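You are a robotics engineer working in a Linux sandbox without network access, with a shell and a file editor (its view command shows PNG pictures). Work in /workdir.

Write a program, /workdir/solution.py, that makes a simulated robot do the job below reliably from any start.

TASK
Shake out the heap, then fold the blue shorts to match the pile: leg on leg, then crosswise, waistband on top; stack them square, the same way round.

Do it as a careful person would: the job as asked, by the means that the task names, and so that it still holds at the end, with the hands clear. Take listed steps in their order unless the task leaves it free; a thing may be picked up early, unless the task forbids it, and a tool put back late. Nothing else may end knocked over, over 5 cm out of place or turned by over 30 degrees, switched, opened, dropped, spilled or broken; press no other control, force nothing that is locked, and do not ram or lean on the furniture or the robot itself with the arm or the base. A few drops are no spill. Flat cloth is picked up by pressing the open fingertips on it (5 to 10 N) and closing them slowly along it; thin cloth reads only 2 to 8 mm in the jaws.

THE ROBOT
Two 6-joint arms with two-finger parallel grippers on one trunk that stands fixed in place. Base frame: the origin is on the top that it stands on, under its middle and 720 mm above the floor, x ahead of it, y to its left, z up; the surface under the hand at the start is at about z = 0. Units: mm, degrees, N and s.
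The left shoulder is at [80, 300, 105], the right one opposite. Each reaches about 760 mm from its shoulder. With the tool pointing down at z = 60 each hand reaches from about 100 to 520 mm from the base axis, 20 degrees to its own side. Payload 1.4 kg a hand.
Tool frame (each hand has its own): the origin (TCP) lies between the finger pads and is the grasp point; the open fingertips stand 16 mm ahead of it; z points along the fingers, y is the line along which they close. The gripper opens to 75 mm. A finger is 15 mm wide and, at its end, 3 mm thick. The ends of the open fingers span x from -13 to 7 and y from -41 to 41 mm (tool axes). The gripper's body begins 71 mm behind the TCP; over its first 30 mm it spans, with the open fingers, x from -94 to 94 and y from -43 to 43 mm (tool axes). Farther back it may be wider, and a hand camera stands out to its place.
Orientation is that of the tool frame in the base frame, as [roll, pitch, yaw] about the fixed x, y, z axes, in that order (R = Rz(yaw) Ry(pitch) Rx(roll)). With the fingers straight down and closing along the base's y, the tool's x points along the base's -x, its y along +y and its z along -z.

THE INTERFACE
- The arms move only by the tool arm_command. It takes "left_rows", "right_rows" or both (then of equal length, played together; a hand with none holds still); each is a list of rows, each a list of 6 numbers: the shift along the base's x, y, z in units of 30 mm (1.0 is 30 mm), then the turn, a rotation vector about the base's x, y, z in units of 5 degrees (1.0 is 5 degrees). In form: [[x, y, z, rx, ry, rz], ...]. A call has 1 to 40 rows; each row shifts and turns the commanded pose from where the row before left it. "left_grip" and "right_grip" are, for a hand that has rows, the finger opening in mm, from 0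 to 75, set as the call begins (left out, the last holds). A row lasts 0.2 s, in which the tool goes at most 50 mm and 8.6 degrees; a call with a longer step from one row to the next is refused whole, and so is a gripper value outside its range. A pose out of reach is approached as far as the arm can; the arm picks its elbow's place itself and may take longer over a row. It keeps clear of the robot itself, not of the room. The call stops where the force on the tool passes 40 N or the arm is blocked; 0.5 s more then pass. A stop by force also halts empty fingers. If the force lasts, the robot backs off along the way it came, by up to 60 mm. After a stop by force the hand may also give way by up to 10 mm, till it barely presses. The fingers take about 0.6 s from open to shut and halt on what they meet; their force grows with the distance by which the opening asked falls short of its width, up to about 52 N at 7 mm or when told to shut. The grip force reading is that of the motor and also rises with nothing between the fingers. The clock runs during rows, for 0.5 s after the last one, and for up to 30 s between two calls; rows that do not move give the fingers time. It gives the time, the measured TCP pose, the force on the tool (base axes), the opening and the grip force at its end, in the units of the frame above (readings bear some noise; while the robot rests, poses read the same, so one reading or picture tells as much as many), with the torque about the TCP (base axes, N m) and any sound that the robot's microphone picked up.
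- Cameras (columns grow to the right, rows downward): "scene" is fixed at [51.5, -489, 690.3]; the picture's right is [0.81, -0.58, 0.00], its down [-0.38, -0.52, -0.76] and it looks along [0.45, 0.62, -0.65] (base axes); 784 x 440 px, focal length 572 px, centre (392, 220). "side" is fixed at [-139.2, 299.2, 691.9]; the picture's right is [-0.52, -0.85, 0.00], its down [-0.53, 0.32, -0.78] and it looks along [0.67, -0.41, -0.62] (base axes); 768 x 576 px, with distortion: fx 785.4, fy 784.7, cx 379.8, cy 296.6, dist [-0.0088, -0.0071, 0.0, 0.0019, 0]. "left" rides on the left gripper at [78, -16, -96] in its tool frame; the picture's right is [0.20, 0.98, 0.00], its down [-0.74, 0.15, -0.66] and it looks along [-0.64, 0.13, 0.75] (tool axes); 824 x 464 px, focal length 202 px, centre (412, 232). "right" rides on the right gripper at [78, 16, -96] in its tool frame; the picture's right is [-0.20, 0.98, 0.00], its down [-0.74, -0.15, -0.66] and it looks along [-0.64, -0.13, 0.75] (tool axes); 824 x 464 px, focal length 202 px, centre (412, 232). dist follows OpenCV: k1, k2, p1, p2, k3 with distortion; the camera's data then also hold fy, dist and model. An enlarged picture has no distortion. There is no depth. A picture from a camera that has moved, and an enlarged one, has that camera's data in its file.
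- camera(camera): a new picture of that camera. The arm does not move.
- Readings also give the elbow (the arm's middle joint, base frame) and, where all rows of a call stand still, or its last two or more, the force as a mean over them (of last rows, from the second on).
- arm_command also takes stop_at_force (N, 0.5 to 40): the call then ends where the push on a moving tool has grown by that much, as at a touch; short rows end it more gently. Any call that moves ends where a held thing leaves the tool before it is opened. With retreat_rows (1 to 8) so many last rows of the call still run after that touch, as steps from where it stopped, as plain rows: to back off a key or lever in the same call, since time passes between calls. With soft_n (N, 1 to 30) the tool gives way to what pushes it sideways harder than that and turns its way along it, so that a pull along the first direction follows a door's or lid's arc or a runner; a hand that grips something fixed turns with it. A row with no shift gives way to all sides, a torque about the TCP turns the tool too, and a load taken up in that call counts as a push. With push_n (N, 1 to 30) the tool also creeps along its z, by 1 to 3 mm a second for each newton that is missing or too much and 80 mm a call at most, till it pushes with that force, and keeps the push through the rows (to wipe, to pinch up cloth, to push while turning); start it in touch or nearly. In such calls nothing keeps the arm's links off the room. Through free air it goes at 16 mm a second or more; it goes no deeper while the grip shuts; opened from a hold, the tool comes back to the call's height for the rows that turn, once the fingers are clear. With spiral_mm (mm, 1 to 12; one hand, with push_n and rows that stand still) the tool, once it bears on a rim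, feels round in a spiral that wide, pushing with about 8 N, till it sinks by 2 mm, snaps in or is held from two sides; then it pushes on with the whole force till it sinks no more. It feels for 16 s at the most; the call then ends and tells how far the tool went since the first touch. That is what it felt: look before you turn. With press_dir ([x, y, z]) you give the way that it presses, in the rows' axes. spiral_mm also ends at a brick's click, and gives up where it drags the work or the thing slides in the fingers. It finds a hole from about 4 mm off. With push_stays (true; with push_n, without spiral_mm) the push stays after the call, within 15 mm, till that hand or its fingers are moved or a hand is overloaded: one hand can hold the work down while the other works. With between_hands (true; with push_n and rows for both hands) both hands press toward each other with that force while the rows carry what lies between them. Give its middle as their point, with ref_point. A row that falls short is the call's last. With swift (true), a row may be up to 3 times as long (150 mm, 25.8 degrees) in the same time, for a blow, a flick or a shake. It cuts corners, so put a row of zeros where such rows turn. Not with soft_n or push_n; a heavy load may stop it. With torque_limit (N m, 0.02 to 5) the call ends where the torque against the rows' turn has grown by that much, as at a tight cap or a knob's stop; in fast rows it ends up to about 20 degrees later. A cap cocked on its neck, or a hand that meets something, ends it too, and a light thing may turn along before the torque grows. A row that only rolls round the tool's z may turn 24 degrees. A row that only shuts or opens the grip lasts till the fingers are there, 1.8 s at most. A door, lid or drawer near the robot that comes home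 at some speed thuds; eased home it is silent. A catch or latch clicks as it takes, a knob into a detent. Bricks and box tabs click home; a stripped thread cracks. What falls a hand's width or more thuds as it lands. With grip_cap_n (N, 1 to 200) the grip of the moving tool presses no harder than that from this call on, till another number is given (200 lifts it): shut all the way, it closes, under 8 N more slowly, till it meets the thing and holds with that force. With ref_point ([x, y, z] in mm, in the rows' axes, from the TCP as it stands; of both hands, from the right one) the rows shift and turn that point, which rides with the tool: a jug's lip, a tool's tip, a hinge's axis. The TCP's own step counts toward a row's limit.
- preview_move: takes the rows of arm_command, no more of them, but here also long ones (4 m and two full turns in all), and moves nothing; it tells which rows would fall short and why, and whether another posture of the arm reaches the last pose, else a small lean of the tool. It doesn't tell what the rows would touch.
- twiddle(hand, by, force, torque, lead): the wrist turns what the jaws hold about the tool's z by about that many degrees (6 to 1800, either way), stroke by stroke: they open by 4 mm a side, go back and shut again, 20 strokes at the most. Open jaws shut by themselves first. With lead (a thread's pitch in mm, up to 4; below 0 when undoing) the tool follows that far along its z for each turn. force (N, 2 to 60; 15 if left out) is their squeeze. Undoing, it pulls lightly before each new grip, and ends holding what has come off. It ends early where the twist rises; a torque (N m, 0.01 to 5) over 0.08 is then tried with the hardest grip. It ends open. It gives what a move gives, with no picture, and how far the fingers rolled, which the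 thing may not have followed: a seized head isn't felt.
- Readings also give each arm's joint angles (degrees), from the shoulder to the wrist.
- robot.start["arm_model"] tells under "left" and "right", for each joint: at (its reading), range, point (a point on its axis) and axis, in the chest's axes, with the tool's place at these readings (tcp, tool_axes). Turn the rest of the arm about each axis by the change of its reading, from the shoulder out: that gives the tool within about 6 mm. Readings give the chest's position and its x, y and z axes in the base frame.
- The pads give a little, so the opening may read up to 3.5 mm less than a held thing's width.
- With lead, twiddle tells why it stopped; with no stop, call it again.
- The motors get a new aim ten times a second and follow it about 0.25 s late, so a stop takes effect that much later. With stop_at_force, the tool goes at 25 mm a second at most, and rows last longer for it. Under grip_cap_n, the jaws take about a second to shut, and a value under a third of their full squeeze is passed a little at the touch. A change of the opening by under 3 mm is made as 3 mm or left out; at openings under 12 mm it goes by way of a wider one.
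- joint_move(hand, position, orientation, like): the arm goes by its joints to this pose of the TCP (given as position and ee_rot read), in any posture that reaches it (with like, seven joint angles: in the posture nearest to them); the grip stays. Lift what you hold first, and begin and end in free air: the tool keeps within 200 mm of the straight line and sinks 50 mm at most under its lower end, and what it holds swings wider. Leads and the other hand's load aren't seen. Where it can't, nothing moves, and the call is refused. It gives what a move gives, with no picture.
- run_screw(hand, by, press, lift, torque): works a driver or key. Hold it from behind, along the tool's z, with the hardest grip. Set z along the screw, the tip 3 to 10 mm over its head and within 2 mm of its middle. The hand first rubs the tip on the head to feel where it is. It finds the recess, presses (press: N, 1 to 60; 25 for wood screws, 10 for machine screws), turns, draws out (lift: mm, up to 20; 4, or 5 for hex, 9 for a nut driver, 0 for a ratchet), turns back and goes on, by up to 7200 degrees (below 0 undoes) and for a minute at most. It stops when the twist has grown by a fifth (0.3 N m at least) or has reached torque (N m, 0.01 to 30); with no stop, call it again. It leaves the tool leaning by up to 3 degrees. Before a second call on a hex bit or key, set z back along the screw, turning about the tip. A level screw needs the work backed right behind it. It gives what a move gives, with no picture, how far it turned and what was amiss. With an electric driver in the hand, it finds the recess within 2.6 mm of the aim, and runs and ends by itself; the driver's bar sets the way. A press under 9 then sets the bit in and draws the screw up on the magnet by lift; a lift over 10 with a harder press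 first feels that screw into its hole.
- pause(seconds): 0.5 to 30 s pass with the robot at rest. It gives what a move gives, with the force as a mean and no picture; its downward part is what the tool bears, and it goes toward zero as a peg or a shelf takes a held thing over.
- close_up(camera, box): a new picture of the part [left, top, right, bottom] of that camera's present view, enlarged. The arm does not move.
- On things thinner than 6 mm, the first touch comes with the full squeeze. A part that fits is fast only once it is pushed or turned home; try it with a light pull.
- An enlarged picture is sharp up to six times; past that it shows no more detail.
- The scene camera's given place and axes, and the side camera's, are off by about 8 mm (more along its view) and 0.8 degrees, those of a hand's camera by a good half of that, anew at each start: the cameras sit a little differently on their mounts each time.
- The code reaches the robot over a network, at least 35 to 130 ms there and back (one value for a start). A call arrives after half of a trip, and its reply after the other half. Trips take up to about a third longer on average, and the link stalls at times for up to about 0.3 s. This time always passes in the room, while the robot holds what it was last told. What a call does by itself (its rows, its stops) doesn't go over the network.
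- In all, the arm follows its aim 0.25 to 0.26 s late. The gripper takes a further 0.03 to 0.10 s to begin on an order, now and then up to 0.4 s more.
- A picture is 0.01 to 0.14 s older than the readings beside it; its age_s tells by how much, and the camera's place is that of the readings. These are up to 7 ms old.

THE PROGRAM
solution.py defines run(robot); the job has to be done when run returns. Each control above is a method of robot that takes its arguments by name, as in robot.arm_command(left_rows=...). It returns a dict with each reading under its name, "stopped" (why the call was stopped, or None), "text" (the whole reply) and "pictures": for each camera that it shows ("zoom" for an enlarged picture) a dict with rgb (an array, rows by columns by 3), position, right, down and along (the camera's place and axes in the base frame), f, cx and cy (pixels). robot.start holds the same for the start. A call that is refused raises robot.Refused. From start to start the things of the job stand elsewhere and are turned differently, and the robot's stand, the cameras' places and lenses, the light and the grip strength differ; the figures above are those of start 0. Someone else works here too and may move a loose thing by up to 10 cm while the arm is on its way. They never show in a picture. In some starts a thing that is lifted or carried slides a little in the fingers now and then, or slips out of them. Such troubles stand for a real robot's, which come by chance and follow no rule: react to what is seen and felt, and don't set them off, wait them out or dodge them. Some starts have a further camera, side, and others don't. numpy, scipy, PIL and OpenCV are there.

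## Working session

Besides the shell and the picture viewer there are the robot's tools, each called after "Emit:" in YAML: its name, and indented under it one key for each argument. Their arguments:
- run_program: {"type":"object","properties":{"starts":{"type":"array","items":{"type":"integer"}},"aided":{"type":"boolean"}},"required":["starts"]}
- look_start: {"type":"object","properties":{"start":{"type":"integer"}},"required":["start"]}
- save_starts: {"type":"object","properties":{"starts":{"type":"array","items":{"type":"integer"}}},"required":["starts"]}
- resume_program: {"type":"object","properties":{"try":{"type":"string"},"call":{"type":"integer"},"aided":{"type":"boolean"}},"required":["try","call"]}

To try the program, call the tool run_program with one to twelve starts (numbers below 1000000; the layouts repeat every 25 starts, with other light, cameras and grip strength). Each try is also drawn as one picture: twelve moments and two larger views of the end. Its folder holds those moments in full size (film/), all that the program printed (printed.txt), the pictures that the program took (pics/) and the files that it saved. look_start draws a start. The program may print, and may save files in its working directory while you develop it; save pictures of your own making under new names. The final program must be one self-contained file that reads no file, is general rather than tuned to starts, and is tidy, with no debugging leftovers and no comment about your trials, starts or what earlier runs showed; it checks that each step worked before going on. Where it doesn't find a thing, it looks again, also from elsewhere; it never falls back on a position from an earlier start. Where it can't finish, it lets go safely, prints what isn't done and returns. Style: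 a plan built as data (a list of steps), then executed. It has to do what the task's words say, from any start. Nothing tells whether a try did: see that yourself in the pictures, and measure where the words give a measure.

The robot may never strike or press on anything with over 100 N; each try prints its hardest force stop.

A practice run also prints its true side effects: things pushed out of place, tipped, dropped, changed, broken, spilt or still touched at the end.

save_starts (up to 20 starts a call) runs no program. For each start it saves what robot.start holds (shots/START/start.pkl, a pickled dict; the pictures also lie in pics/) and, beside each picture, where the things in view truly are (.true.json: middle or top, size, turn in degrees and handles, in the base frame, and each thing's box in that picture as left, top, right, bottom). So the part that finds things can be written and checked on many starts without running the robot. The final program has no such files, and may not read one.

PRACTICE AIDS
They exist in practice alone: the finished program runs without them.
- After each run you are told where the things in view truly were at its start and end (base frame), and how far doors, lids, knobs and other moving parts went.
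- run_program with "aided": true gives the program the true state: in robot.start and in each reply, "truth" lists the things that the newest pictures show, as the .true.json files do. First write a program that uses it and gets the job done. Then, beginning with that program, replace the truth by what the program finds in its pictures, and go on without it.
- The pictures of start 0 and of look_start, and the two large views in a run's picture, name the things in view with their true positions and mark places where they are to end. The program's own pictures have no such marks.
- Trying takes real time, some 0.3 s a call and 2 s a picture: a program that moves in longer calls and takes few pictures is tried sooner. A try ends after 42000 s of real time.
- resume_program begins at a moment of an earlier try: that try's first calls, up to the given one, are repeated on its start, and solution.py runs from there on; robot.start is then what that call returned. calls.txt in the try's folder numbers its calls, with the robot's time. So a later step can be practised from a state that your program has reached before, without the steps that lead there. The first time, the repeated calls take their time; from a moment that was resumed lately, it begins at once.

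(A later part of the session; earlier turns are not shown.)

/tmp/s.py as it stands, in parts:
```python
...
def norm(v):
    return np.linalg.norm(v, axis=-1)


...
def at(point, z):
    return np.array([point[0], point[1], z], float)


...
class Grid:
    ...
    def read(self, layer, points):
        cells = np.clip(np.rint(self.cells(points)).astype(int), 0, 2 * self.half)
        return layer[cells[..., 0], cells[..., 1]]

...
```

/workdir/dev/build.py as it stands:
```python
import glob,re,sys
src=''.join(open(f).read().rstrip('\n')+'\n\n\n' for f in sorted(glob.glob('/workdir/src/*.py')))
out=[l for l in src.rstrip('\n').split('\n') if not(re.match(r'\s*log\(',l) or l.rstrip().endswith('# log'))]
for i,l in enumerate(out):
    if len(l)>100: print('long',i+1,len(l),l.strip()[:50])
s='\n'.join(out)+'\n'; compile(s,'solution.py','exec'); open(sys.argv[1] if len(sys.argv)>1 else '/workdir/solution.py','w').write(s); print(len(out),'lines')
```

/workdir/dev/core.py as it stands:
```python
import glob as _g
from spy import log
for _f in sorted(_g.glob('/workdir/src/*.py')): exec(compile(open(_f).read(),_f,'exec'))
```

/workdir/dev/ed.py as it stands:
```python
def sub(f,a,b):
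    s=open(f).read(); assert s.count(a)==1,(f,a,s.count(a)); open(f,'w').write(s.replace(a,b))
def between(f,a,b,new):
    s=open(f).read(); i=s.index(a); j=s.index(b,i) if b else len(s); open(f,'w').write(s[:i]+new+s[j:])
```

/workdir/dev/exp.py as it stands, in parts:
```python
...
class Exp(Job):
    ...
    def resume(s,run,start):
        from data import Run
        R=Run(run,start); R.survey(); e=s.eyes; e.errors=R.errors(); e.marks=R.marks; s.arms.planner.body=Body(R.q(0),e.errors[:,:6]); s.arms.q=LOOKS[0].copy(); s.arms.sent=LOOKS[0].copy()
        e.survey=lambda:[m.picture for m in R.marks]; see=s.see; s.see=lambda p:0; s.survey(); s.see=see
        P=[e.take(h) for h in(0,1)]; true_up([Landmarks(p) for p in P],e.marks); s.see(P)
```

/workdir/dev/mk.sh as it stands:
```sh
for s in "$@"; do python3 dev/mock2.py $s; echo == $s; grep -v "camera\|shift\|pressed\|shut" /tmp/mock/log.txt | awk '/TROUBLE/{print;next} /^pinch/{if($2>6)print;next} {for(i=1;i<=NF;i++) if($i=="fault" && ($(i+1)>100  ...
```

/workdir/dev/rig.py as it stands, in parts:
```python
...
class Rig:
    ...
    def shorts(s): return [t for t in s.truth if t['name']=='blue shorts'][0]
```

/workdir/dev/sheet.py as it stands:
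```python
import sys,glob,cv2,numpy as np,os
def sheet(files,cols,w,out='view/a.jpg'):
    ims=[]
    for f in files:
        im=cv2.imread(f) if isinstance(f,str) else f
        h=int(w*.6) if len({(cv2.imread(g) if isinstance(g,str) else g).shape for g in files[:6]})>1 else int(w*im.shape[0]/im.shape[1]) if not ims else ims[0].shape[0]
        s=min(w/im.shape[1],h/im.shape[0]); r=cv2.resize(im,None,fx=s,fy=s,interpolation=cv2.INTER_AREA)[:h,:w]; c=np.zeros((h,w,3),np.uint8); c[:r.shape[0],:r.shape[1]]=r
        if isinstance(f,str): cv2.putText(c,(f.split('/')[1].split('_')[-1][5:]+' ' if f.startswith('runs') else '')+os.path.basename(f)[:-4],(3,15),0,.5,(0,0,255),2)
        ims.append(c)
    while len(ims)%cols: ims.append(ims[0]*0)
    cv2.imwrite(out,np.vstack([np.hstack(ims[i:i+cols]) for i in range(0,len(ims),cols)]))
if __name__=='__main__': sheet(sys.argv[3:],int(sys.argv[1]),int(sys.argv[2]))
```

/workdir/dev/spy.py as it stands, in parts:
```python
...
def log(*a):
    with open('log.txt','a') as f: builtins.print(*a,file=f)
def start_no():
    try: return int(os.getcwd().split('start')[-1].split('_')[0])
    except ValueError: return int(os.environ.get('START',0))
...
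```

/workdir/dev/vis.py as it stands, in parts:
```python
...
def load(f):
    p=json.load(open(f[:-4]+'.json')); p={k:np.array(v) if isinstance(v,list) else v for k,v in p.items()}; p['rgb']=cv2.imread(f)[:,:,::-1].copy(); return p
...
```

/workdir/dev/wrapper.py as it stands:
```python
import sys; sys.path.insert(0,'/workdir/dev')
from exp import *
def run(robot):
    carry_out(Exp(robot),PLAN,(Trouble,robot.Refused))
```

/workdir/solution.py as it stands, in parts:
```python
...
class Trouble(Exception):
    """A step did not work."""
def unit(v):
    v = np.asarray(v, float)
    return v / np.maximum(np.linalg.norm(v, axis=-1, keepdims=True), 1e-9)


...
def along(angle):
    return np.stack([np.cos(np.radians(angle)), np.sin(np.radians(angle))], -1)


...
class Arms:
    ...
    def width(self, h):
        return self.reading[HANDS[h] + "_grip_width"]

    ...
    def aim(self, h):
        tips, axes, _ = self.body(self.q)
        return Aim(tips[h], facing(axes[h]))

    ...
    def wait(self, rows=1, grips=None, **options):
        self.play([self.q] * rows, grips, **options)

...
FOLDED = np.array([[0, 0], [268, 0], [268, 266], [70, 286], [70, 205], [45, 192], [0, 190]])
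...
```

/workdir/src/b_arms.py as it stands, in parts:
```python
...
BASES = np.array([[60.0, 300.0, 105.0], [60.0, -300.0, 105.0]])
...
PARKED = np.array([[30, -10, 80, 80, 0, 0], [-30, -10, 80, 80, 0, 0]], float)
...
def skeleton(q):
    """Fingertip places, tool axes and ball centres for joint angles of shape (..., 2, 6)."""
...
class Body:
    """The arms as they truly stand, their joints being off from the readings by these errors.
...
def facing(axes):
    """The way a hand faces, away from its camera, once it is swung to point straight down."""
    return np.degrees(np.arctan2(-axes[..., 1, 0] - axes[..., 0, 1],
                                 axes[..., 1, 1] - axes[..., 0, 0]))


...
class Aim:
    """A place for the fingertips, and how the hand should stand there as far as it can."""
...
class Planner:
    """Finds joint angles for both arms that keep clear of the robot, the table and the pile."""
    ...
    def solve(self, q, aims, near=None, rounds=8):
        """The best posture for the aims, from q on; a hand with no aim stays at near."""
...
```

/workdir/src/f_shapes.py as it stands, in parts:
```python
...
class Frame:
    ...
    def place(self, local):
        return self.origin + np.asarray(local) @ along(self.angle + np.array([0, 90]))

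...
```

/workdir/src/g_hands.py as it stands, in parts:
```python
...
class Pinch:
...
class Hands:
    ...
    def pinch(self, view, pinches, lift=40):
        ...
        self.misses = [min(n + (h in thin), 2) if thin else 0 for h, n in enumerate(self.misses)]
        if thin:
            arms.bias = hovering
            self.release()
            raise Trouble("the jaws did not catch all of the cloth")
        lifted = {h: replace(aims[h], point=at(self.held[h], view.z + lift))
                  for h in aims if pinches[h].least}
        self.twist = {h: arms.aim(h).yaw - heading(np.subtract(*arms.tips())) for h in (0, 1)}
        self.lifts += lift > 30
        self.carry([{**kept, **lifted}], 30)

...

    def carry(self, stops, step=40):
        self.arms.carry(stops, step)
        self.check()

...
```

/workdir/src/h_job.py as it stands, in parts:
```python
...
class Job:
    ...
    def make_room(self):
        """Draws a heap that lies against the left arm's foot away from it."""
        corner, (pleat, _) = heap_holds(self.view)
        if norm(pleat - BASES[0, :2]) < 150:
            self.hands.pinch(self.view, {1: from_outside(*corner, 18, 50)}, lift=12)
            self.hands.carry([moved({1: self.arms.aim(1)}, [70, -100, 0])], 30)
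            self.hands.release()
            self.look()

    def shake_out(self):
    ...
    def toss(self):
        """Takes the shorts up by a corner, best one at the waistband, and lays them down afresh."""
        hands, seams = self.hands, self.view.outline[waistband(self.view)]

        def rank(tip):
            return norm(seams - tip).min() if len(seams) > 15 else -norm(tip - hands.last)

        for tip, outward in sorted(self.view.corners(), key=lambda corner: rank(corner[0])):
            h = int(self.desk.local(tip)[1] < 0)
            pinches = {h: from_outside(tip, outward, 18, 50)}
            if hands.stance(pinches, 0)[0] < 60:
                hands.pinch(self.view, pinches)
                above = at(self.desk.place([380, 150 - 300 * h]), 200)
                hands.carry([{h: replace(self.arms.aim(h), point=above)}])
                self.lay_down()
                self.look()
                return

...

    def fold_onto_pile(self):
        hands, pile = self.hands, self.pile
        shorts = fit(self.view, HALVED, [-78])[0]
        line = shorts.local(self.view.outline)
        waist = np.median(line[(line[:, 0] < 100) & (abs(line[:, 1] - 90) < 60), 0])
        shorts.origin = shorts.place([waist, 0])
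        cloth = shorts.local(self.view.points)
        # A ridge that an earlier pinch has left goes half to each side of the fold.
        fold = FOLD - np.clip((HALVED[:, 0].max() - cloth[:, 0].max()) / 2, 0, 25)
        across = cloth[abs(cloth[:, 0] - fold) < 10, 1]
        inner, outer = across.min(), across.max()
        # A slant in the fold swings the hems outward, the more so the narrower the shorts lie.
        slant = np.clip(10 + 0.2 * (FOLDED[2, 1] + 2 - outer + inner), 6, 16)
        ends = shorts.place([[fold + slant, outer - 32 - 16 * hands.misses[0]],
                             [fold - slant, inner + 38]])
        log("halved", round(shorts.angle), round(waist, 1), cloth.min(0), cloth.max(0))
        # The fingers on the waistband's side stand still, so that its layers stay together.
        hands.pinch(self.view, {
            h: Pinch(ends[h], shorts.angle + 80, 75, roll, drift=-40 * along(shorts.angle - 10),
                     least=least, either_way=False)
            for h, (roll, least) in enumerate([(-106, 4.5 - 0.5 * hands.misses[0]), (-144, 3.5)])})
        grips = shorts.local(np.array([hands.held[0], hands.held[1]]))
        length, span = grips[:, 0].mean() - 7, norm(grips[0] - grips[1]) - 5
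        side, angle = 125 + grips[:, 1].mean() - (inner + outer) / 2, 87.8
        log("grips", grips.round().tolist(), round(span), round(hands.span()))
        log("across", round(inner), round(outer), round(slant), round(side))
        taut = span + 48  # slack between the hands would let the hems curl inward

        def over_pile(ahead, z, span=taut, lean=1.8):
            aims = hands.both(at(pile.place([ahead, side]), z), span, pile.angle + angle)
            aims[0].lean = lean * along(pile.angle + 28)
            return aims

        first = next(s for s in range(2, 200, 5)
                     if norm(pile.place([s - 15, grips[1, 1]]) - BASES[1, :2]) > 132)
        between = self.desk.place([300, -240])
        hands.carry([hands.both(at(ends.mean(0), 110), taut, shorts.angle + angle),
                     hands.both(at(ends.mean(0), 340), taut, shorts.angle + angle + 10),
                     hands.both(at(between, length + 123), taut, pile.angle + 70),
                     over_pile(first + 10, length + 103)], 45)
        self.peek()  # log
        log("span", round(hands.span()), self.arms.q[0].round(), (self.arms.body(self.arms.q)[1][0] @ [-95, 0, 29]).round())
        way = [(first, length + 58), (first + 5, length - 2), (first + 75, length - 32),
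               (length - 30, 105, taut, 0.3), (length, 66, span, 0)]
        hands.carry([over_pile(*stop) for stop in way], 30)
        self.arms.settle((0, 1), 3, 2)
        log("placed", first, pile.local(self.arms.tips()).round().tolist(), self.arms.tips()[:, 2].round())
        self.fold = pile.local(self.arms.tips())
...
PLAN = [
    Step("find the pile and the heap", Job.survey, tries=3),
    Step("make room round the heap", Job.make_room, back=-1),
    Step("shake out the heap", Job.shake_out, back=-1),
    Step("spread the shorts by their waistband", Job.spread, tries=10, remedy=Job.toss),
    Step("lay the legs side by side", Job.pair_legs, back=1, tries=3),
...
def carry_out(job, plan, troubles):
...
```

```bash
cd /workdir; cat > /tmp/r2.py <<'E'
import sys,json,glob; sys.path.insert(0,'/workdir/dev')
from core import *
P=Planner(Body(PARKED))
for s in range(25):
    T=[t for f in glob.glob(f'/workdir/shots/{s}/pics/*.true.json') for t in json.load(open(f))['things'] if t['name']=='folded shorts' and t['centre'][2]>25]
    if not T or s==13: continue
    t=T[0]; F=Frame(Frame(np.array(t['centre'][:2]),t['yaw']-90).place([-136,-145]),t['yaw']-90)
    if F.origin[0]>260: continue
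    q=PARKED.copy(); q[1]=[-5,10,80,80,0,-100]; o=[]; yaw=F.angle+100
    for a in range(62,0,-10):
        p=F.place([a-4,20]); q=P.solve(q,{1:Aim(at(p,290),yaw)},rounds=20); tt,ax,_=skeleton(q)
        o.append(f"{a}:{yaw-facing(ax[1]):.0f}/r{norm(F.place([a,47])-BASES[1,:2]):.0f}")
    print(s,F.origin.round(),' '.join(o[::-1]))
E
python3 /tmp/r2.py
```

```text
1 [ 198. -390.] 2:79/r145 12:63/r154 22:46/r164 32:31/r174 42:15/r183 52:4/r193 62:5/r203
2 [ 221. -429.] 2:16/r182 12:5/r191 22:4/r201 32:3/r210 42:2/r219 52:2/r228 62:5/r238
3 [ 248. -440.] 2:3/r213 12:2/r223 22:1/r232 32:1/r241 42:0/r251 52:1/r260 62:3/r270
7 [ 212. -515.] 2:28/r226 12:27/r232 22:26/r239 32:24/r246 42:23/r253 52:22/r260 62:21/r267
14 [ 215. -464.] 2:16/r194 12:15/r202 22:14/r210 32:12/r219 42:12/r227 52:11/r235 62:10/r244
15 [ 203. -493.] 2:24/r204 12:22/r211 22:21/r218 32:20/r226 42:18/r233 52:17/r241 62:16/r249
17 [ 246. -385.] 2:1/r193 12:0/r203 22:-0/r213 32:-0/r223 42:-0/r233 52:-0/r243 62:1/r253
18 [ 223. -426.] 2:19/r180 12:7/r189 22:6/r198 32:5/r207 42:4/r216 52:3/r225 62:6/r234
19 [ 195. -478.] 2:17/r191 12:16/r199 22:15/r207 32:13/r215 42:12/r223 52:11/r231 62:10/r240
20 [ 255. -392.] 2:0/r203 12:0/r213 22:-0/r223 32:-1/r233 42:-0/r243 52:-0/r252 62:1/r262
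21 [ 167. -421.] 2:107/r131 12:91/r139 22:75/r148 32:60/r156 42:44/r165 52:30/r174 62:18/r183
24 [ 247. -432.] 2:4/r207 12:3/r216 22:2/r226 32:2/r235 42:1/r244 52:1/r254 62:3/r263
```

```bash
cd /workdir; python3 - <<'E'
import sys; sys.path.insert(0,'dev')
from ed import *
f='src/h_job.py'
sub(f,'''        ends = shorts.place([[fold + slant, outer - 32 - 16 * hands.misses[0]],
                             [fold - slant, inner + 38]])
''','''        ends = shorts.place([[fold + slant, outer - 32], [fold - slant, inner + 38]])
''')
sub(f,'''        hands.pinch(self.view, {
            h: Pinch(ends[h], shorts.angle + 80, 75, roll, drift=-40 * along(shorts.angle - 10),
                     least=least, either_way=False)
            for h, (roll, least) in enumerate([(-106, 4.5 - 0.5 * hands.misses[0]), (-144, 3.5)])})
''','''        pinches = {
            h: Pinch(ends[h], shorts.angle + 80, 75, roll, drift=-40 * along(shorts.angle - 10),
                     least=least, either_way=False)
            for h, (roll, least) in enumerate([(-106, 1.5), (-144, 3.5)])}
        hands.pinch(self.view, pinches, lift=8)
        self.take_both_legs(pinches[0])
''')
sub(f,'''    def fold_onto_pile(self):
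''','''    def take_both_legs(self, pinch):
        """Moves the left hand's pinch inward along the ridge while it has only one of the legs."""
        hands = self.hands
        for least in (4.5, 4.0):
            log("thick", self.arms.width(0))
            if self.arms.width(0) >= least:
                return
            spot = hands.held.pop(0)
            self.arms.wait(1, {0: 45})
            spot = spot + 22 * unit(hands.held[1] - spot)
            hands.pinch(self.view, {0: replace(pinch, point=spot, opening=45, drift=(0, 0))}, 8)
        if self.arms.width(0) < 3.5:
            raise Trouble("the jaws did not catch both legs")

    def fold_onto_pile(self):
''')
sub(f,'''        first = next(s for s in range(2, 200, 5)
                     if norm(pile.place([s - 15, grips[1, 1]]) - BASES[1, :2]) > 132)
''','''        # Closer to its own foot than this, the right hand would twist the hanging cloth.
        first = next(s for s in range(2, 200, 5)
                     if norm(pile.place([s, grips[1, 1]]) - BASES[1, :2]) > 178)
''')
sub(f,"over_pile(first + 10, length + 103)], 45)","over_pile(first + 15, length + 103)], 45)")
f='src/g_hands.py'
sub(f,"        self.lifts += lift > 30\n","")
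sub(f,'''    def carry(self, stops, step=40):
''','''    def carry(self, stops, step=40):
        self.lifts += any(aim.point[2] > 100 for aim in stops[-1].values())
''')
E
cp dev/wrapper.py solution.py; sh dev/mk.sh 0 1 21 7 | tail -30; grep placed /tmp/mock/log.txt
cat > dev/wrap_half.py <<'E'
import sys; sys.path.insert(0,'/workdir/dev')
from exp import *
RUNS={446:'047',401:'040',389:'042',392:'042',435:'047',376:'040'}
def run(robot):
    job=Exp(robot); s=start_no(); job.resume(RUNS[s],s)
    carry_out(job,PLAN[-5:],(Trouble,robot.Refused))
E
```

```text
The shorts lie folded on the pile.
== 0
pinch 12.9 [[-30.0, 41.0, 74.0, 50.0, -8.0, -27.0], [69.0, 22.0, 108.0, 30.0, 34.0, 57.0]] {0: (array([471.,  68.,   0.]), 0, -2), 1: (array([275.,  54.,   0.]), 0, 5)}
The shorts lie folded on the pile.
== 1
pinch 7.6 [[-47.0, -24.0, 149.0, 34.0, -18.0, -40.0], [55.0, 68.0, 30.0, 52.0, 26.0, 37.0]] {0: (array([220., 169.,   0.]), 0, -4), 1: (array([453., 170.,   0.]), 0, 11)}
#72 t=134.4 real=6 cpu=0.10 17  L[144. 331. 100.]  w25/50 R[219. -47. 103.]  w25/50 n[177 169   0]  fault 111.9 jump 8 q [[40, -22, 131, 86, 22, 52], [50, 1, 109, 68, 0, 104]]
pinch 10.7 [[-25.0, 31.0, 90.0, 46.0, -6.0, -23.0], [74.0, 33.0, 89.0, 43.0, 31.0, 63.0]] {0: (array([439., 127.,   0.]), 0, -1), 1: (array([244., 114.,   0.]), 0, 6)}
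The shorts lie folded on the pile.
== 21
pinch 6.3 [[-55.0, -16.0, 145.0, 33.0, -22.0, -49.0], [52.0, 66.0, 30.0, 59.0, 22.0, 40.0]] {0: (array([220., 137.,   0.]), 0, -2), 1: (array([453., 136.,   0.]), 0, 8)}
#72 t=133.4 real=6 cpu=0.08 16  L[147. 294. 100.]  w25/50 R[219. -81. 103.]  w25/50 n[177 136   0]  fault 128.0 jump 8 q [[15, -22, 131, 86, 21, 51], [45, -3, 112, 69, 0, 94]]
pinch 11.3 [[-28.0, 41.0, 73.0, 59.0, -3.0, -28.0], [72.0, 28.0, 97.0, 42.0, 31.0, 66.0]] {0: (array([439.,  91.,   0.]), 0, 0), 1: (array([245.,  79.,   0.]), 0, 2)}
The shorts lie folded on the pile.
== 7
pinch 14.8 [[-40.0, 40.0, 76.0, 47.0, -12.0, -36.0], [65.0, 12.0, 118.0, 36.0, 24.0, 59.0]] {0: (array([435.,   5.,   0.]), 0, -2), 1: (array([240.,  -7.,   0.]), 0, 3)}
placed 2 [[216.0, 225.0], [208.0, 25.0]] [66. 66.]
```

```bash
cd /workdir; cp dev/wrap_half.py solution.py
```

```text
(no output)
```

Emit:
resume_program:
  try: "042_start389"
  call: 127
  aided: true

```text
start 389: the program ran to its end; ended at 382 s after 94 calls; force stops 0; side effects: none; picture: runs/055_start389/film.png
truly, at the start (base frame, mm): blue shorts middle [396.0, 134.0, 34.0], its own corners (two of the hem, then the upper outer ends) [[442.0, 141.0, 1.0], [385.0, 258.0, 1.0], [289.0, 218.0, 5.0], [320.0, 72.0, 2.0]], the middle of its top edge [348.0, 196.0, 1.0], 18% lying open; folded shorts middle [346.0, -314.0, 34.0], turned 92.0 degrees; folded shorts middle [365.0, -311.0, 18.0], turned 89.0 degrees; clothes board middle [350.0, -318.0, 5.0], turned 90.0 degrees
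truly, at the end (base frame, mm): blue shorts middle [337.0, -336.0, 53.0], its own corners (two of the hem, then the upper outer ends) [[255.0, -202.0, 27.0], [300.0, -237.0, 44.0], [219.0, -289.0, 69.0], [221.0, -279.0, 44.0]], the middle of its top edge [202.0, -453.0, 45.0], 30% lying open; folded shorts middle [346.0, -314.0, 34.0], turned 92.0 degrees; folded shorts middle [365.0, -311.0, 18.0], turned 89.0 degrees; clothes board middle [350.0, -318.0, 5.0], turned 90.0 degrees; clay pot middle [350.0, -780.0, 43.0], turned 90.0 degrees
The shorts lie folded on the pile.
```

Emit:
resume_program:
  try: "047_start446"
  call: 111
  aided: true

```text
start 446: the program ran to its end; ended at 262 s after 56 calls; force stops 0; side effects: none; picture: runs/056_start446/film.png
truly, at the start (base frame, mm): blue shorts middle [369.0, 210.0, 34.0], its own corners (two of the hem, then the upper outer ends) [[415.0, 201.0, 1.0], [402.0, 331.0, 1.0], [298.0, 327.0, 5.0], [276.0, 178.0, 2.0]], the middle of its top edge [346.0, 285.0, 1.0], 18% lying open; folded shorts middle [300.0, -274.0, 34.0], turned 91.0 degrees; folded shorts middle [319.0, -271.0, 18.0], turned 89.0 degrees; clothes board middle [304.0, -278.0, 5.0], turned 90.0 degrees
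truly, at the end (base frame, mm): blue shorts middle [306.0, -285.0, 55.0], its own corners (two of the hem, then the upper outer ends) [[266.0, -162.0, 45.0], [288.0, -113.0, 47.0], [165.0, -250.0, 60.0], [221.0, -258.0, 45.0]], the middle of its top edge [173.0, -409.0, 63.0], 30% lying open; folded shorts middle [300.0, -274.0, 34.0], turned 91.0 degrees; folded shorts middle [319.0, -271.0, 18.0], turned 89.0 degrees; clothes board middle [304.0, -278.0, 5.0], turned 90.0 degrees
Could not have the stack square: an edge of the shorts lies 27 mm from the pile's.
Not done: have the stack square.
```

```bash
cd /workdir; for d in $(ls -dt runs/* | head -2); do echo $d; cat $d/printed.txt | tail -5; grep -E "^(TRY|thick|grips|across|placed|end|edges|lack|TROUBLE|pinch)" $d/log.txt | cut -c1-220; done
```

```text
runs/056_start446
Could not have the stack square: an edge of the shorts lies 27 mm from the pile's.
Not done: have the stack square.
pinch 11.0 [[-26.0, 42.0, 73.0, 65.0, 3.0, -30.0], [71.0, 26.0, 98.0, 45.0, 24.0, 66.0]] {0: (array([415.,  92.,   0.]), 4, 5), 1: (array([228.,  71.,   0.]), 4, 5)}
TRY 7 {0: (1.5, 75, 6.4, array([ 5. , 25.6,  4.2])), 1: (3.5, 75, 6.2, array([ 1.6, 34.6, 10. ]))}
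thick 6.2
grips [[238.0, 229.0], [204.0, 41.0]] 186 187
across -7 250 12 138
placed 52 [[220.0, 228.0], [208.0, 46.0]] [67. 66.]
end [[105, 258, 46], [127, 305, 48], [10, 170, 63], [59, 162, 48], [10, 12, 62]] quad [[267, 280], [80, 277], [11, 2], [234, 6]] 93.0 pile [4. 1.] -1 [300.0, -274.0]
end [[105, 258, 46], [127, 305, 48], [10, 170, 63], [59, 162, 48], [10, 12, 62]] quad [[267, 280], [80, 277], [11, 2], [234, 6]] 93.0 pile [4. 1.] -1 [300.0, -274.0]
lack -9
end [[104, 258, 45], [127, 306, 47], [1, 171, 60], [57, 162, 45], [7, 12, 63]] quad [[278, 278], [75, 276], [8, 2], [255, 17]] 83.0 pile [4. 1.] -1 [300.0, -274.0]
edges [-4. -3. -1. 27.]
TROUBLE have the stack square an edge of the shorts lies 27 mm from the pile's
runs/055_start389
The shorts lie folded on the pile.
pinch 10.5 [[-28.0, 32.0, 90.0, 36.0, -10.0, -24.0], [67.0, 26.0, 99.0, 40.0, 25.0, 56.0]] {0: (array([475.,  96.,   0.]), 2, -1), 1: (array([259.,  61.,   0.]), 2, 6)}
TRY 7 {0: (1.5, 75, 3.1, array([-1.4, 25.4,  3.4])), 1: (3.5, 75, 5.9, array([ 1.3, 34.4,  9. ]))}
thick 3.1
pinch 7.1 [[-23.0, 43.0, 69.0, 63.0, -1.0, -24.0], [70.0, 23.0, 103.0, 30.0, 28.0, 62.0]] {0: (array([452., 118.,   0.]), 2, 3)}
TRY 7 {0: (1.5, 45, 5.2, array([-2.8,  0.8,  3.7]))}
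thick 5.2
grips [[232.0, 229.0], [216.0, 40.0]] 185 182
across -7 281 6 122
placed 2 [[221.0, 209.0], [211.0, 30.0]] [72. 67.]
end [[57, 266, 35], [91, 223, 44], [14, 173, 78], [13, 185, 48], [-14, 12, 45]] quad [[250, 266], [49, 278], [-14, 8], [232, -12]] 94.0 pile [4. 1.] -1 [346.0, -314.0]
end [[57, 266, 35], [91, 223, 44], [14, 173, 78], [13, 185, 48], [-14, 12, 45]] quad [[250, 266], [49, 278], [-14, 8], [232, -12]] 94.0 pile [4. 1.] -1 [346.0, -314.0]
lack 11
pinch 0.1 [[-63.0, 52.0, 46.0, 49.0, 1.0, 2.0], [-20.0, -3.0, 122.0, 63.0, 0.0, -2.0]] {0: (array([ 327., -213.,   47.]), -62, -62), 1: (array([ 245., -369.,   47.]), -21, -21)}
TRY 7 {0: (1.5, 36, 0.0, array([-6.2,  4.4,  2.9])), 1: (0, 30, 30.4, array([ 0.9, -1.1,  1.6]))}
TRY 4 {0: (1.5, 36, 2.1, array([-2.8,  4.4,  2.4]))}
end [[49, 259, 27], [93, 224, 44], [11, 171, 79], [13, 184, 47], [-13, 11, 45]] quad [[232, 285], [38, 270], [-13, 7], [232, -11]] 89.0 pile [4. 1.] -1 [346.0, -314.0]
lack 9
end [[49, 260, 27], [93, 224, 44], [10, 174, 69], [12, 184, 44], [-13, 11, 45]] quad [[233, 285], [38, 270], [-13, 7], [234, -15]] 80.0 pile [4. 1.] -1 [346.0, -314.0]
edges [-14. -17. -11.   7.]
```

```bash
cd /workdir; python3 - <<'E'
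import sys,glob; sys.path.insert(0,'dev')
from sheet import *
F=[]
for d in ('042_start389','055_start389','047_start446','056_start446'):
    f=sorted(glob.glob(f'runs/{d}/v*end.jpg')); F.append((f[0],f[-1]))
sheet([cv2.resize(cv2.imread(f[k]),(400,378)) for k in (0,1) for f in F],4,400)
E
for d in 055_start389 056_start446; do grep -A9 '^grips' runs/$d/log.txt | cut -c1-200; done; diff -r src old/src_048 | head -80
```

```text
grips [[232.0, 229.0], [216.0, 40.0]] 185 182
across -7 281 6 122
#25 t=287.5 real=596 cpu=0.33 28 {'swift': True} L[ 221. -226.  331.] F[ 1. -5. -4.] w5.2/52 R[ 214. -420.  322.] F[-2.  8.  2.] w5.6/60 n[ 172 -445   91] 
#26 t=None real=599 cpu=0.00 camera scene ([[304, -220, 121], [289, -251, 141], [174, -279, 108], [229, -279, 93], [180, -445, 90]], 0.1, 332.0)
span 193 [ -75.   33.   30.   72.  -20. -113.] [ 79.  54. -25.]
#27 t=293.1 real=692 cpu=0.24 23  L[ 416. -235.   89.] F[-3.  2.  1.] w5.2/53 R[ 415. -423.   85.] F[-4.  1. -1.] w5.2/60 n[ 193 -443   36] 
#28 t=294.0 real=703 cpu=0.00 1  L[ 420. -239.   84.] F[-3.  2. -0.] w5.2/52 R[ 422. -424.   83.] F[-5.  0.  2.] w5.2/60 n[ 196 -446   43] 
#29 t=295.0 real=716 cpu=0.00 1  L[ 423. -242.   86.] F[-1.  0.  1.] w5.2/52 R[ 429. -425.   83.] F[-5.  1.  1.] w5.6/60 n[ 202 -452   47] 
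placed 2 [[221.0, 209.0], [211.0, 30.0]] [72. 67.]
#30 t=296.0 real=726 cpu=0.00 1 {'right_grip': 30, 'left_grip': 30} L[ 426. -242.   86.] F[-0. -0.  1.] w30.1/0 R[ 446. -429.   82.] F[-2.  0.  0.] w30.4/0 n[ 201 -452   45] 
grips [[238.0, 229.0], [204.0, 41.0]] 186 187
across -7 250 12 138
#16 t=206.6 real=237 cpu=0.40 27 {'swift': True} L[ 219. -176.  328.] F[ 2. -8. -2.] w5.9/42 R[ 219. -371.  316.] F[-1.  7.  2.] w5.9/46 n[ 185 -392  109] 
#17 t=None real=238 cpu=0.00 camera scene ([[287, -161, 115], [296, -127, 162], [177, -245, 100], [242, -253, 112], [191, -395, 108]], 0.11, 339.0)
span 190 [ -77.   22.   45.   74.  -32. -113.] [75. 65. -4.]
#18 t=211.7 real=303 cpu=0.20 21  L[ 372. -184.   96.] F[-2.  3. -0.] w5.7/41 R[ 369. -376.   83.] F[-3.  0. -0.] w5.7/45 n[ 171 -407   64] 
#19 t=212.5 real=314 cpu=0.00 1  L[ 374. -184.   89.] F[-2.  2.  0.] w5.9/41 R[ 372. -375.   82.] F[-3.  0. -0.] w5.7/45 n[ 174 -408   64] 
#20 t=213.3 real=326 cpu=0.00 1  L[ 377. -187.   87.] F[-3.  3.  1.] w5.9/41 R[ 375. -375.   81.] F[-4. -0.  1.] w5.9/45 n[ 176 -408   64] 
placed 52 [[220.0, 228.0], [208.0, 46.0]] [67. 66.]
#21 t=214.3 real=336 cpu=0.00 1 {'left_grip': 30, 'right_grip': 30} L[ 378. -188.   85.] F[-1.  1.  2.] w29.9/0 R[ 382. -374.   81.] F[-1. -0. -0.] w29.9/0 n[ 173 -408   63] 
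diff -r src/g_hands.py old/src_048/g_hands.py
87a88
>         self.lifts += lift > 30
117d117
<         self.lifts += any(aim.point[2] > 100 for aim in stops[-1].values())
diff -r src/h_job.py old/src_048/h_job.py
275,288d274
<     def take_both_legs(self, pinch):
<         """Moves the left hand's pinch inward along the ridge while it has only one of the legs."""
<         hands = self.hands
<         for least in (4.5, 4.0):
<             log("thick", self.arms.width(0))
<             if self.arms.width(0) >= least:
<                 return
<             spot = hands.held.pop(0)
<             self.arms.wait(1, {0: 45})
<             spot = spot + 22 * unit(hands.held[1] - spot)
<             hands.pinch(self.view, {0: replace(pinch, point=spot, opening=45, drift=(0, 0))}, 8)
<         if self.arms.width(0) < 3.5:
<             raise Trouble("the jaws did not catch both legs")
< 
302c288,289
<         ends = shorts.place([[fold + slant, outer - 32], [fold - slant, inner + 38]])
---
>         ends = shorts.place([[fold + slant, outer - 32 - 16 * hands.misses[0]],
>                              [fold - slant, inner + 38]])
305c292
<         pinches = {
---
>         hands.pinch(self.view, {
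308,310c295
<             for h, (roll, least) in enumerate([(-106, 1.5), (-144, 3.5)])}
<         hands.pinch(self.view, pinches, lift=8)
<         self.take_both_legs(pinches[0])
---
>             for h, (roll, least) in enumerate([(-106, 4.5 - 0.5 * hands.misses[0]), (-144, 3.5)])})
323d307
<         # Closer to its own foot than this, the right hand would twist the hanging cloth.
325c309
<                      if norm(pile.place([s, grips[1, 1]]) - BASES[1, :2]) > 178)
---
>                      if norm(pile.place([s - 15, grips[1, 1]]) - BASES[1, :2]) > 132)
330c314
<                      over_pile(first + 15, length + 103)], 45)
---
>                      over_pile(first + 10, length + 103)], 45)
```

View /workdir/view/a.jpg

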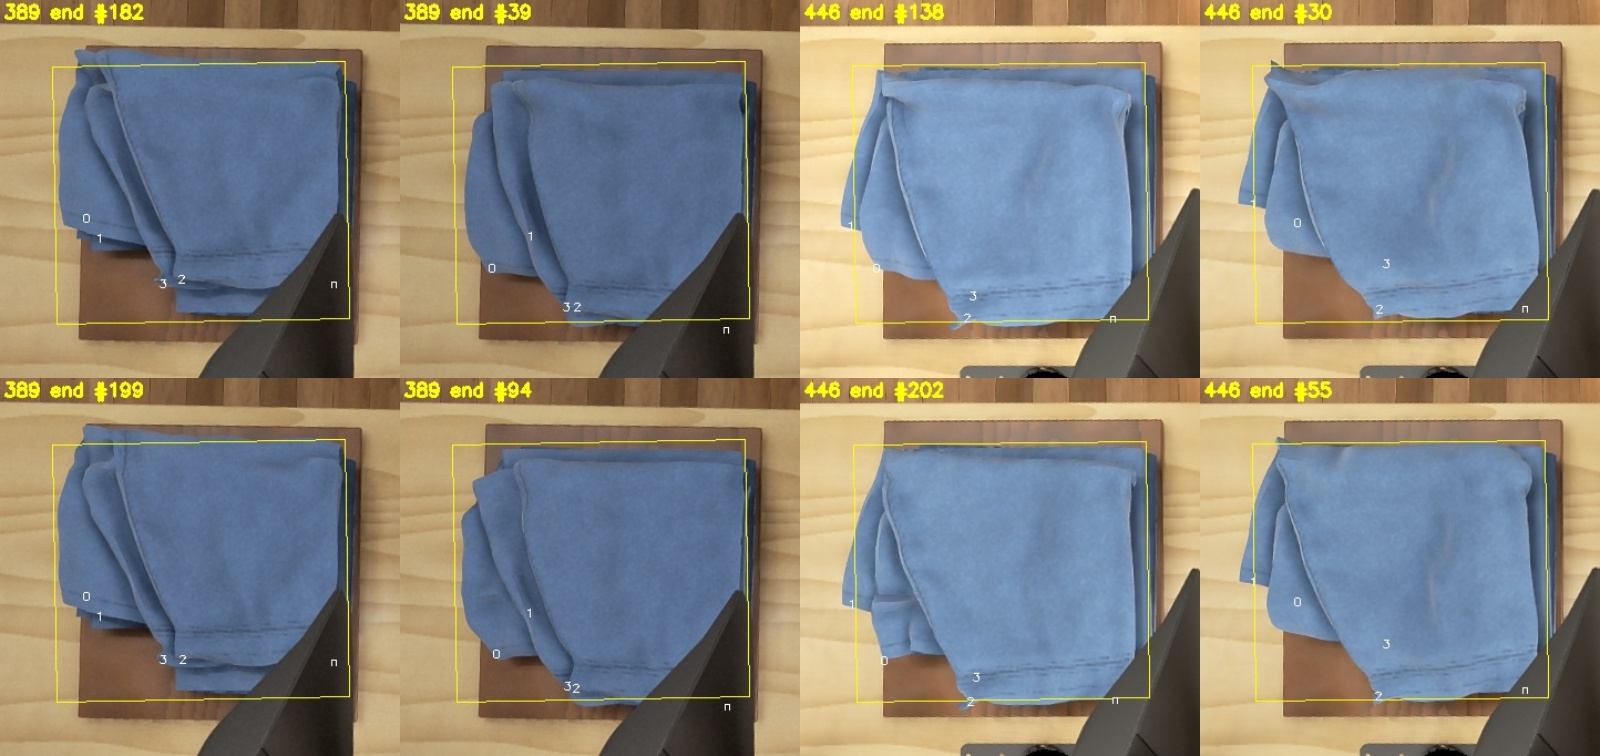

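```bash
cd /workdir; cat > dev/reg.py <<'E'
import glob,re,numpy as np
np.set_printoptions(suppress=True,precision=2,linewidth=200)
num=lambda l:[float(x) for x in re.findall(r'-?\d+\.?\d*',l)]
R=[]
for d in sorted(glob.glob('runs/04[237]_*')+glob.glob('runs/05[56]_*')):
    T=open(d+'/log.txt').read().split('\n'); g=lambda k:[num(l) for l in T if l.startswith(k)]
    if not g('placed') or not g('end [['): continue
    h,gr,ac,pl,e=g('halved')[-1],g('grips')[-1],g('across')[-1],g('placed')[-1],g('end [[')[0]
    oc=np.reshape(e[:15],(5,3)); q=np.reshape(e[15:23],(4,2))
    if abs(oc[4,:2]).max()>60: continue
    left=max(oc[:2,1].max(),q[:,1].max()); shift=(pl[2]+pl[4])/2-(gr[1]+gr[3])/2
    lack=g('lack')[0][0]+(3 if '042' in d else 0)*0
    R.append([left,h[5],ac[1],ac[0],gr[0]-gr[2],shift,pl[1]-pl[3],oc[4,1],h[4],ac[2]]); print(d[5:],np.round(R[-1]),lack)
R=np.array(R); y=R[:,0]; print('left',y.mean(),y.std())
names='ymax outer inner gslant shift pslant neck xmax slant'.split()
for cols in ([1],[2],[4],[5],[1,2],[1,5],[1,4,5],[1,2,4,5],[1,2,4,5,6],[7],[9],[1,9]):
    A=np.c_[R[:,cols]-R[:,cols].mean(0),np.ones(len(R))]; c=np.linalg.lstsq(A,y,rcond=None)[0]; print([names[k-1] for k in cols],c,(y-A@c).std().round(1))
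E
python3 dev/reg.py
```

```text
042_start381 [287. 284. 261. -11.  36.  -2.   8.  -6. 490.  10.] 4.0
042_start382 [283. 287. 276.  -7.  25. -12.  11.  20. 488.   8.] -4.0
042_start383 [269. 278. 258.  -1.  24.  -6.   9.  27. 485.  13.] 10.0
042_start384 [282. 280. 267.  -2.  36. -12.  13.  12. 474.  11.] 6.0
042_start385 [293. 281. 268.   0.  32. -11.   9.   0. 475.  11.] -2.0
042_start386 [281. 282. 269.   0.  31. -12.   8.  -4. 480.  11.] 8.0
042_start387 [286. 286. 272.  -1.  32. -14.   8. -22. 471.  10.] -4.0
042_start389 [296. 293. 276. -16.  29.  -6.  11.   2. 482.   6.] 4.0
042_start390 [305. 282. 269.  -4.  31.  -9.   6.  -7. 473.  10.] 2.0
042_start391 [303. 279. 267.  -1.  31.  -9.   5.   2. 474.  11.] -2.0
042_start392 [288. 286. 272.  -2.  22. -12.   8. -16. 479.  10.] 4.0
042_start393 [296. 283. 273.  -3.  21. -13.  10.  -2. 476.   9.] -4.0
043_start375 [282. 280. 263.  -6.  37.  -5.   9.  -8. 465.  11.] 11.0
043_start376 [267. 281. 270.  -2.  32. -10.   5.  26. 484.  10.] 11.0
043_start377 [296. 276. 262.   0.  37.  -8.  10.  -9. 473.  12.] 9.0
043_start378 [280. 279. 263.   0.  29. -11.  11.  -3. 493.  12.] 13.0
043_start379 [290. 280. 266.  -1.  30. -10.   9.  33. 489.  11.] -5.0
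043_start380 [276. 289. 275.  -3.  22. -14.  10. -21. 476.   9.] 15.0
043_start394 [256. 279. 267.   1.  36. -12.  13. -16. 478.  11.] 17.0
043_start395 [289. 276. 264.   1.  34. -11.  10.  -9. 468.  12.] 7.0
043_start398 [283. 282. 267.  -3.  37.  -9.  11.  -6. 474.  11.] 11.0
043_start399 [301. 277. 265.   8.  33. -14.   6. -10. 466.  13.] 1.0
047_start427 [309. 279. 262.  -1.  33.  -5.  10.  25. 476.  12.] 1.0
047_start435 [307. 279. 257.   1.  26.  -4.  10.  -7. 465.  13.] -11.0
047_start436 [287. 281. 271.  -2.  35.  -9.  14.  10. 490.  10.] 11.0
047_start437 [297. 281. 266.  -7.  37.  -4.  10.   1. 481.  10.] 5.0
047_start439 [300. 279. 270.  -1.  27.  -9.  10.  -3. 476.  10.] 5.0
047_start440 [293. 279. 268.  -2.  36.  -6.  12.  17. 485.  11.] 7.0
047_start441 [305. 280. 268.   1.  32.  -8.  12.  -2. 469.  11.] 1.0
047_start442 [291. 281. 271.  -5.  27.  -7.   9.  -5. 485.  10.] 15.0
047_start443 [282. 279. 268.  -1.  35.  -7.  12.   4. 484.  11.] 7.0
047_start444 [286. 281. 270.   1.  25. -10.  11.  -9. 477.  11.] 5.0
047_start445 [274. 281. 268.  -3.  25.  -8.  11.   5. 478.  10.] 19.0
047_start446 [309. 286. 252.  -7.  30.   4.   8.  25. 459.  13.] -13.0
055_start389 [278. 293. 281.  -7.  16. -15.  10.  12. 470.   6.] 11.0
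056_start446 [305. 285. 250.  -7.  34.   2.  12.  12. 459.  12.] -9.0
left 289.22222222222223 12.335835582001442
['ymax'] [ -0.23 289.22] 12.3
['outer'] [ -0.65 289.22] 11.6
['gslant'] [  0.24 289.22] 12.3
['shift'] [  1.28 289.22] 11.1
['ymax', 'outer'] [  0.3   -0.74 289.22] 11.6
['ymax', 'shift'] [ -0.12   1.27 289.22] 11.1
['ymax', 'gslant', 'shift'] [ -0.25  -0.19   1.34 289.22] 11.1
['ymax', 'outer', 'gslant', 'shift'] [ -0.35   0.16  -0.2    1.52 289.22] 11.1
['ymax', 'outer', 'gslant', 'shift', 'pslant'] [ -0.33   0.24  -0.11   1.61  -1.13 289.22] 10.8
['neck'] [  0.05 289.22] 12.3
['slant'] [  1.68 289.22] 12.0
['ymax', 'slant'] [  0.69   3.   289.22] 11.9
```

```bash
cd /workdir; python3 - <<'E'
import sys; sys.path.insert(0,'dev')
from ed import *
f='src/h_job.py'
sub(f,'''        inner, outer = across.min(), across.max()
''','''        inner, outer, widest = across.min(), across.max(), cloth[:, 1].max()
''')
sub(f,"0.2 * (FOLDED[2, 1] + 2 - outer + inner)","0.2 * (FOLDED[3, 1] - widest + inner)")
sub(f,"side, angle = 125 + grips[:, 1].mean() - (inner + outer) / 2, 87.8","side, angle = 132 + grips[:, 1].mean() - (inner + widest) / 2, 87.8")
between(f,"    def take_both_legs","    def fold_onto_pile",'''    def take_both_legs(self, pinch):
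        """Moves the left hand inward along the ridge while it has only one of the legs.

        Gives the number of pinches that this took, as each gathers some more cloth.
        """
        hands = self.hands
        for count, least in enumerate((4.5, 4.0, 3.5)):
            if count:
                spot = hands.held.pop(0)
                self.arms.wait(1, {0: 45})
                spot = spot + 22 * unit(hands.held[1] - spot)
                hands.pinch(self.view, {0: replace(pinch, point=spot, opening=45, drift=(0, 0))}, 8)
            log("thick", self.arms.width(0))
            if self.arms.width(0) >= least:
                return count
        raise Trouble("the jaws did not catch both legs")

''')
sub(f,"        self.take_both_legs(pinches[0])\n","        gathered = 10 * self.take_both_legs(pinches[0])\n")
sub(f,"grips[:, 0].mean() - 7, norm","grips[:, 0].mean() - 7 + gathered, norm")
E
cp dev/wrapper.py solution.py; sh dev/mk.sh 1 7 | grep -v pinch | cut -c1-100; grep placed /tmp/mock/log.txt; python3 dev/build.py; python3 -m pyflakes solution.py 2>/dev/null; grep -n "log(\|# log" solution.py | grep -v np.log; cp solution.py old/solution_057.py; cp -r src old/src_057
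```

```text
The shorts lie folded on the pile.
== 1
#72 t=134.4 real=5 cpu=0.09 17  L[144. 331. 100.]  w25/50 R[219. -47. 103.]  w25/50 n[177 169   0]  
The shorts lie folded on the pile.
== 7
placed 2 [[216.0, 221.0], [208.0, 21.0]] [66. 66.]
1539 lines
```

```bash
cd /workdir; cmp solution.py old/solution_057.py && echo "solution.py is the new build"; diff old/solution_048.py solution.py
```

```text
solution.py is the new build
1030d1029
<         self.lifts += lift > 30
1059a1059
>         self.lifts += any(aim.point[2] > 100 for aim in stops[-1].values())
1368a1369,1384
>     def take_both_legs(self, pinch):
>         """Moves the left hand inward along the ridge while it has only one of the legs.
> 
>         Gives the number of pinches that this took, as each gathers some more cloth.
>         """
>         hands = self.hands
>         for count, least in enumerate((4.5, 4.0, 3.5)):
>             if count:
>                 spot = hands.held.pop(0)
>                 self.arms.wait(1, {0: 45})
>                 spot = spot + 22 * unit(hands.held[1] - spot)
>                 hands.pinch(self.view, {0: replace(pinch, point=spot, opening=45, drift=(0, 0))}, 8)
>             if self.arms.width(0) >= least:
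>                 return count
>         raise Trouble("the jaws did not catch both legs")
> 
1379c1395
<         inner, outer = across.min(), across.max()
---
>         inner, outer, widest = across.min(), across.max(), cloth[:, 1].max()
1381,1383c1397,1398
<         slant = np.clip(10 + 0.2 * (FOLDED[2, 1] + 2 - outer + inner), 6, 16)
<         ends = shorts.place([[fold + slant, outer - 32 - 16 * hands.misses[0]],
<                              [fold - slant, inner + 38]])
---
>         slant = np.clip(10 + 0.2 * (FOLDED[3, 1] - widest + inner), 6, 16)
>         ends = shorts.place([[fold + slant, outer - 32], [fold - slant, inner + 38]])
1385c1400
<         hands.pinch(self.view, {
---
>         pinches = {
1388c1403,1405
<             for h, (roll, least) in enumerate([(-106, 4.5 - 0.5 * hands.misses[0]), (-144, 3.5)])})
---
>             for h, (roll, least) in enumerate([(-106, 1.5), (-144, 3.5)])}
>         hands.pinch(self.view, pinches, lift=8)
>         gathered = 10 * self.take_both_legs(pinches[0])
1390,1391c1407,1408
<         length, span = grips[:, 0].mean() - 7, norm(grips[0] - grips[1]) - 5
<         side, angle = 125 + grips[:, 1].mean() - (inner + outer) / 2, 87.8
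---
>         length, span = grips[:, 0].mean() - 7 + gathered, norm(grips[0] - grips[1]) - 5
>         side, angle = 132 + grips[:, 1].mean() - (inner + widest) / 2, 87.8
1398a1416
>         # Closer to its own foot than this, the right hand would twist the hanging cloth.
1400c1418
<                      if norm(pile.place([s - 15, grips[1, 1]]) - BASES[1, :2]) > 132)
---
>                      if norm(pile.place([s, grips[1, 1]]) - BASES[1, :2]) > 178)
1405c1423
<                      over_pile(first + 10, length + 103)], 45)
---
>                      over_pile(first + 15, length + 103)], 45)
```

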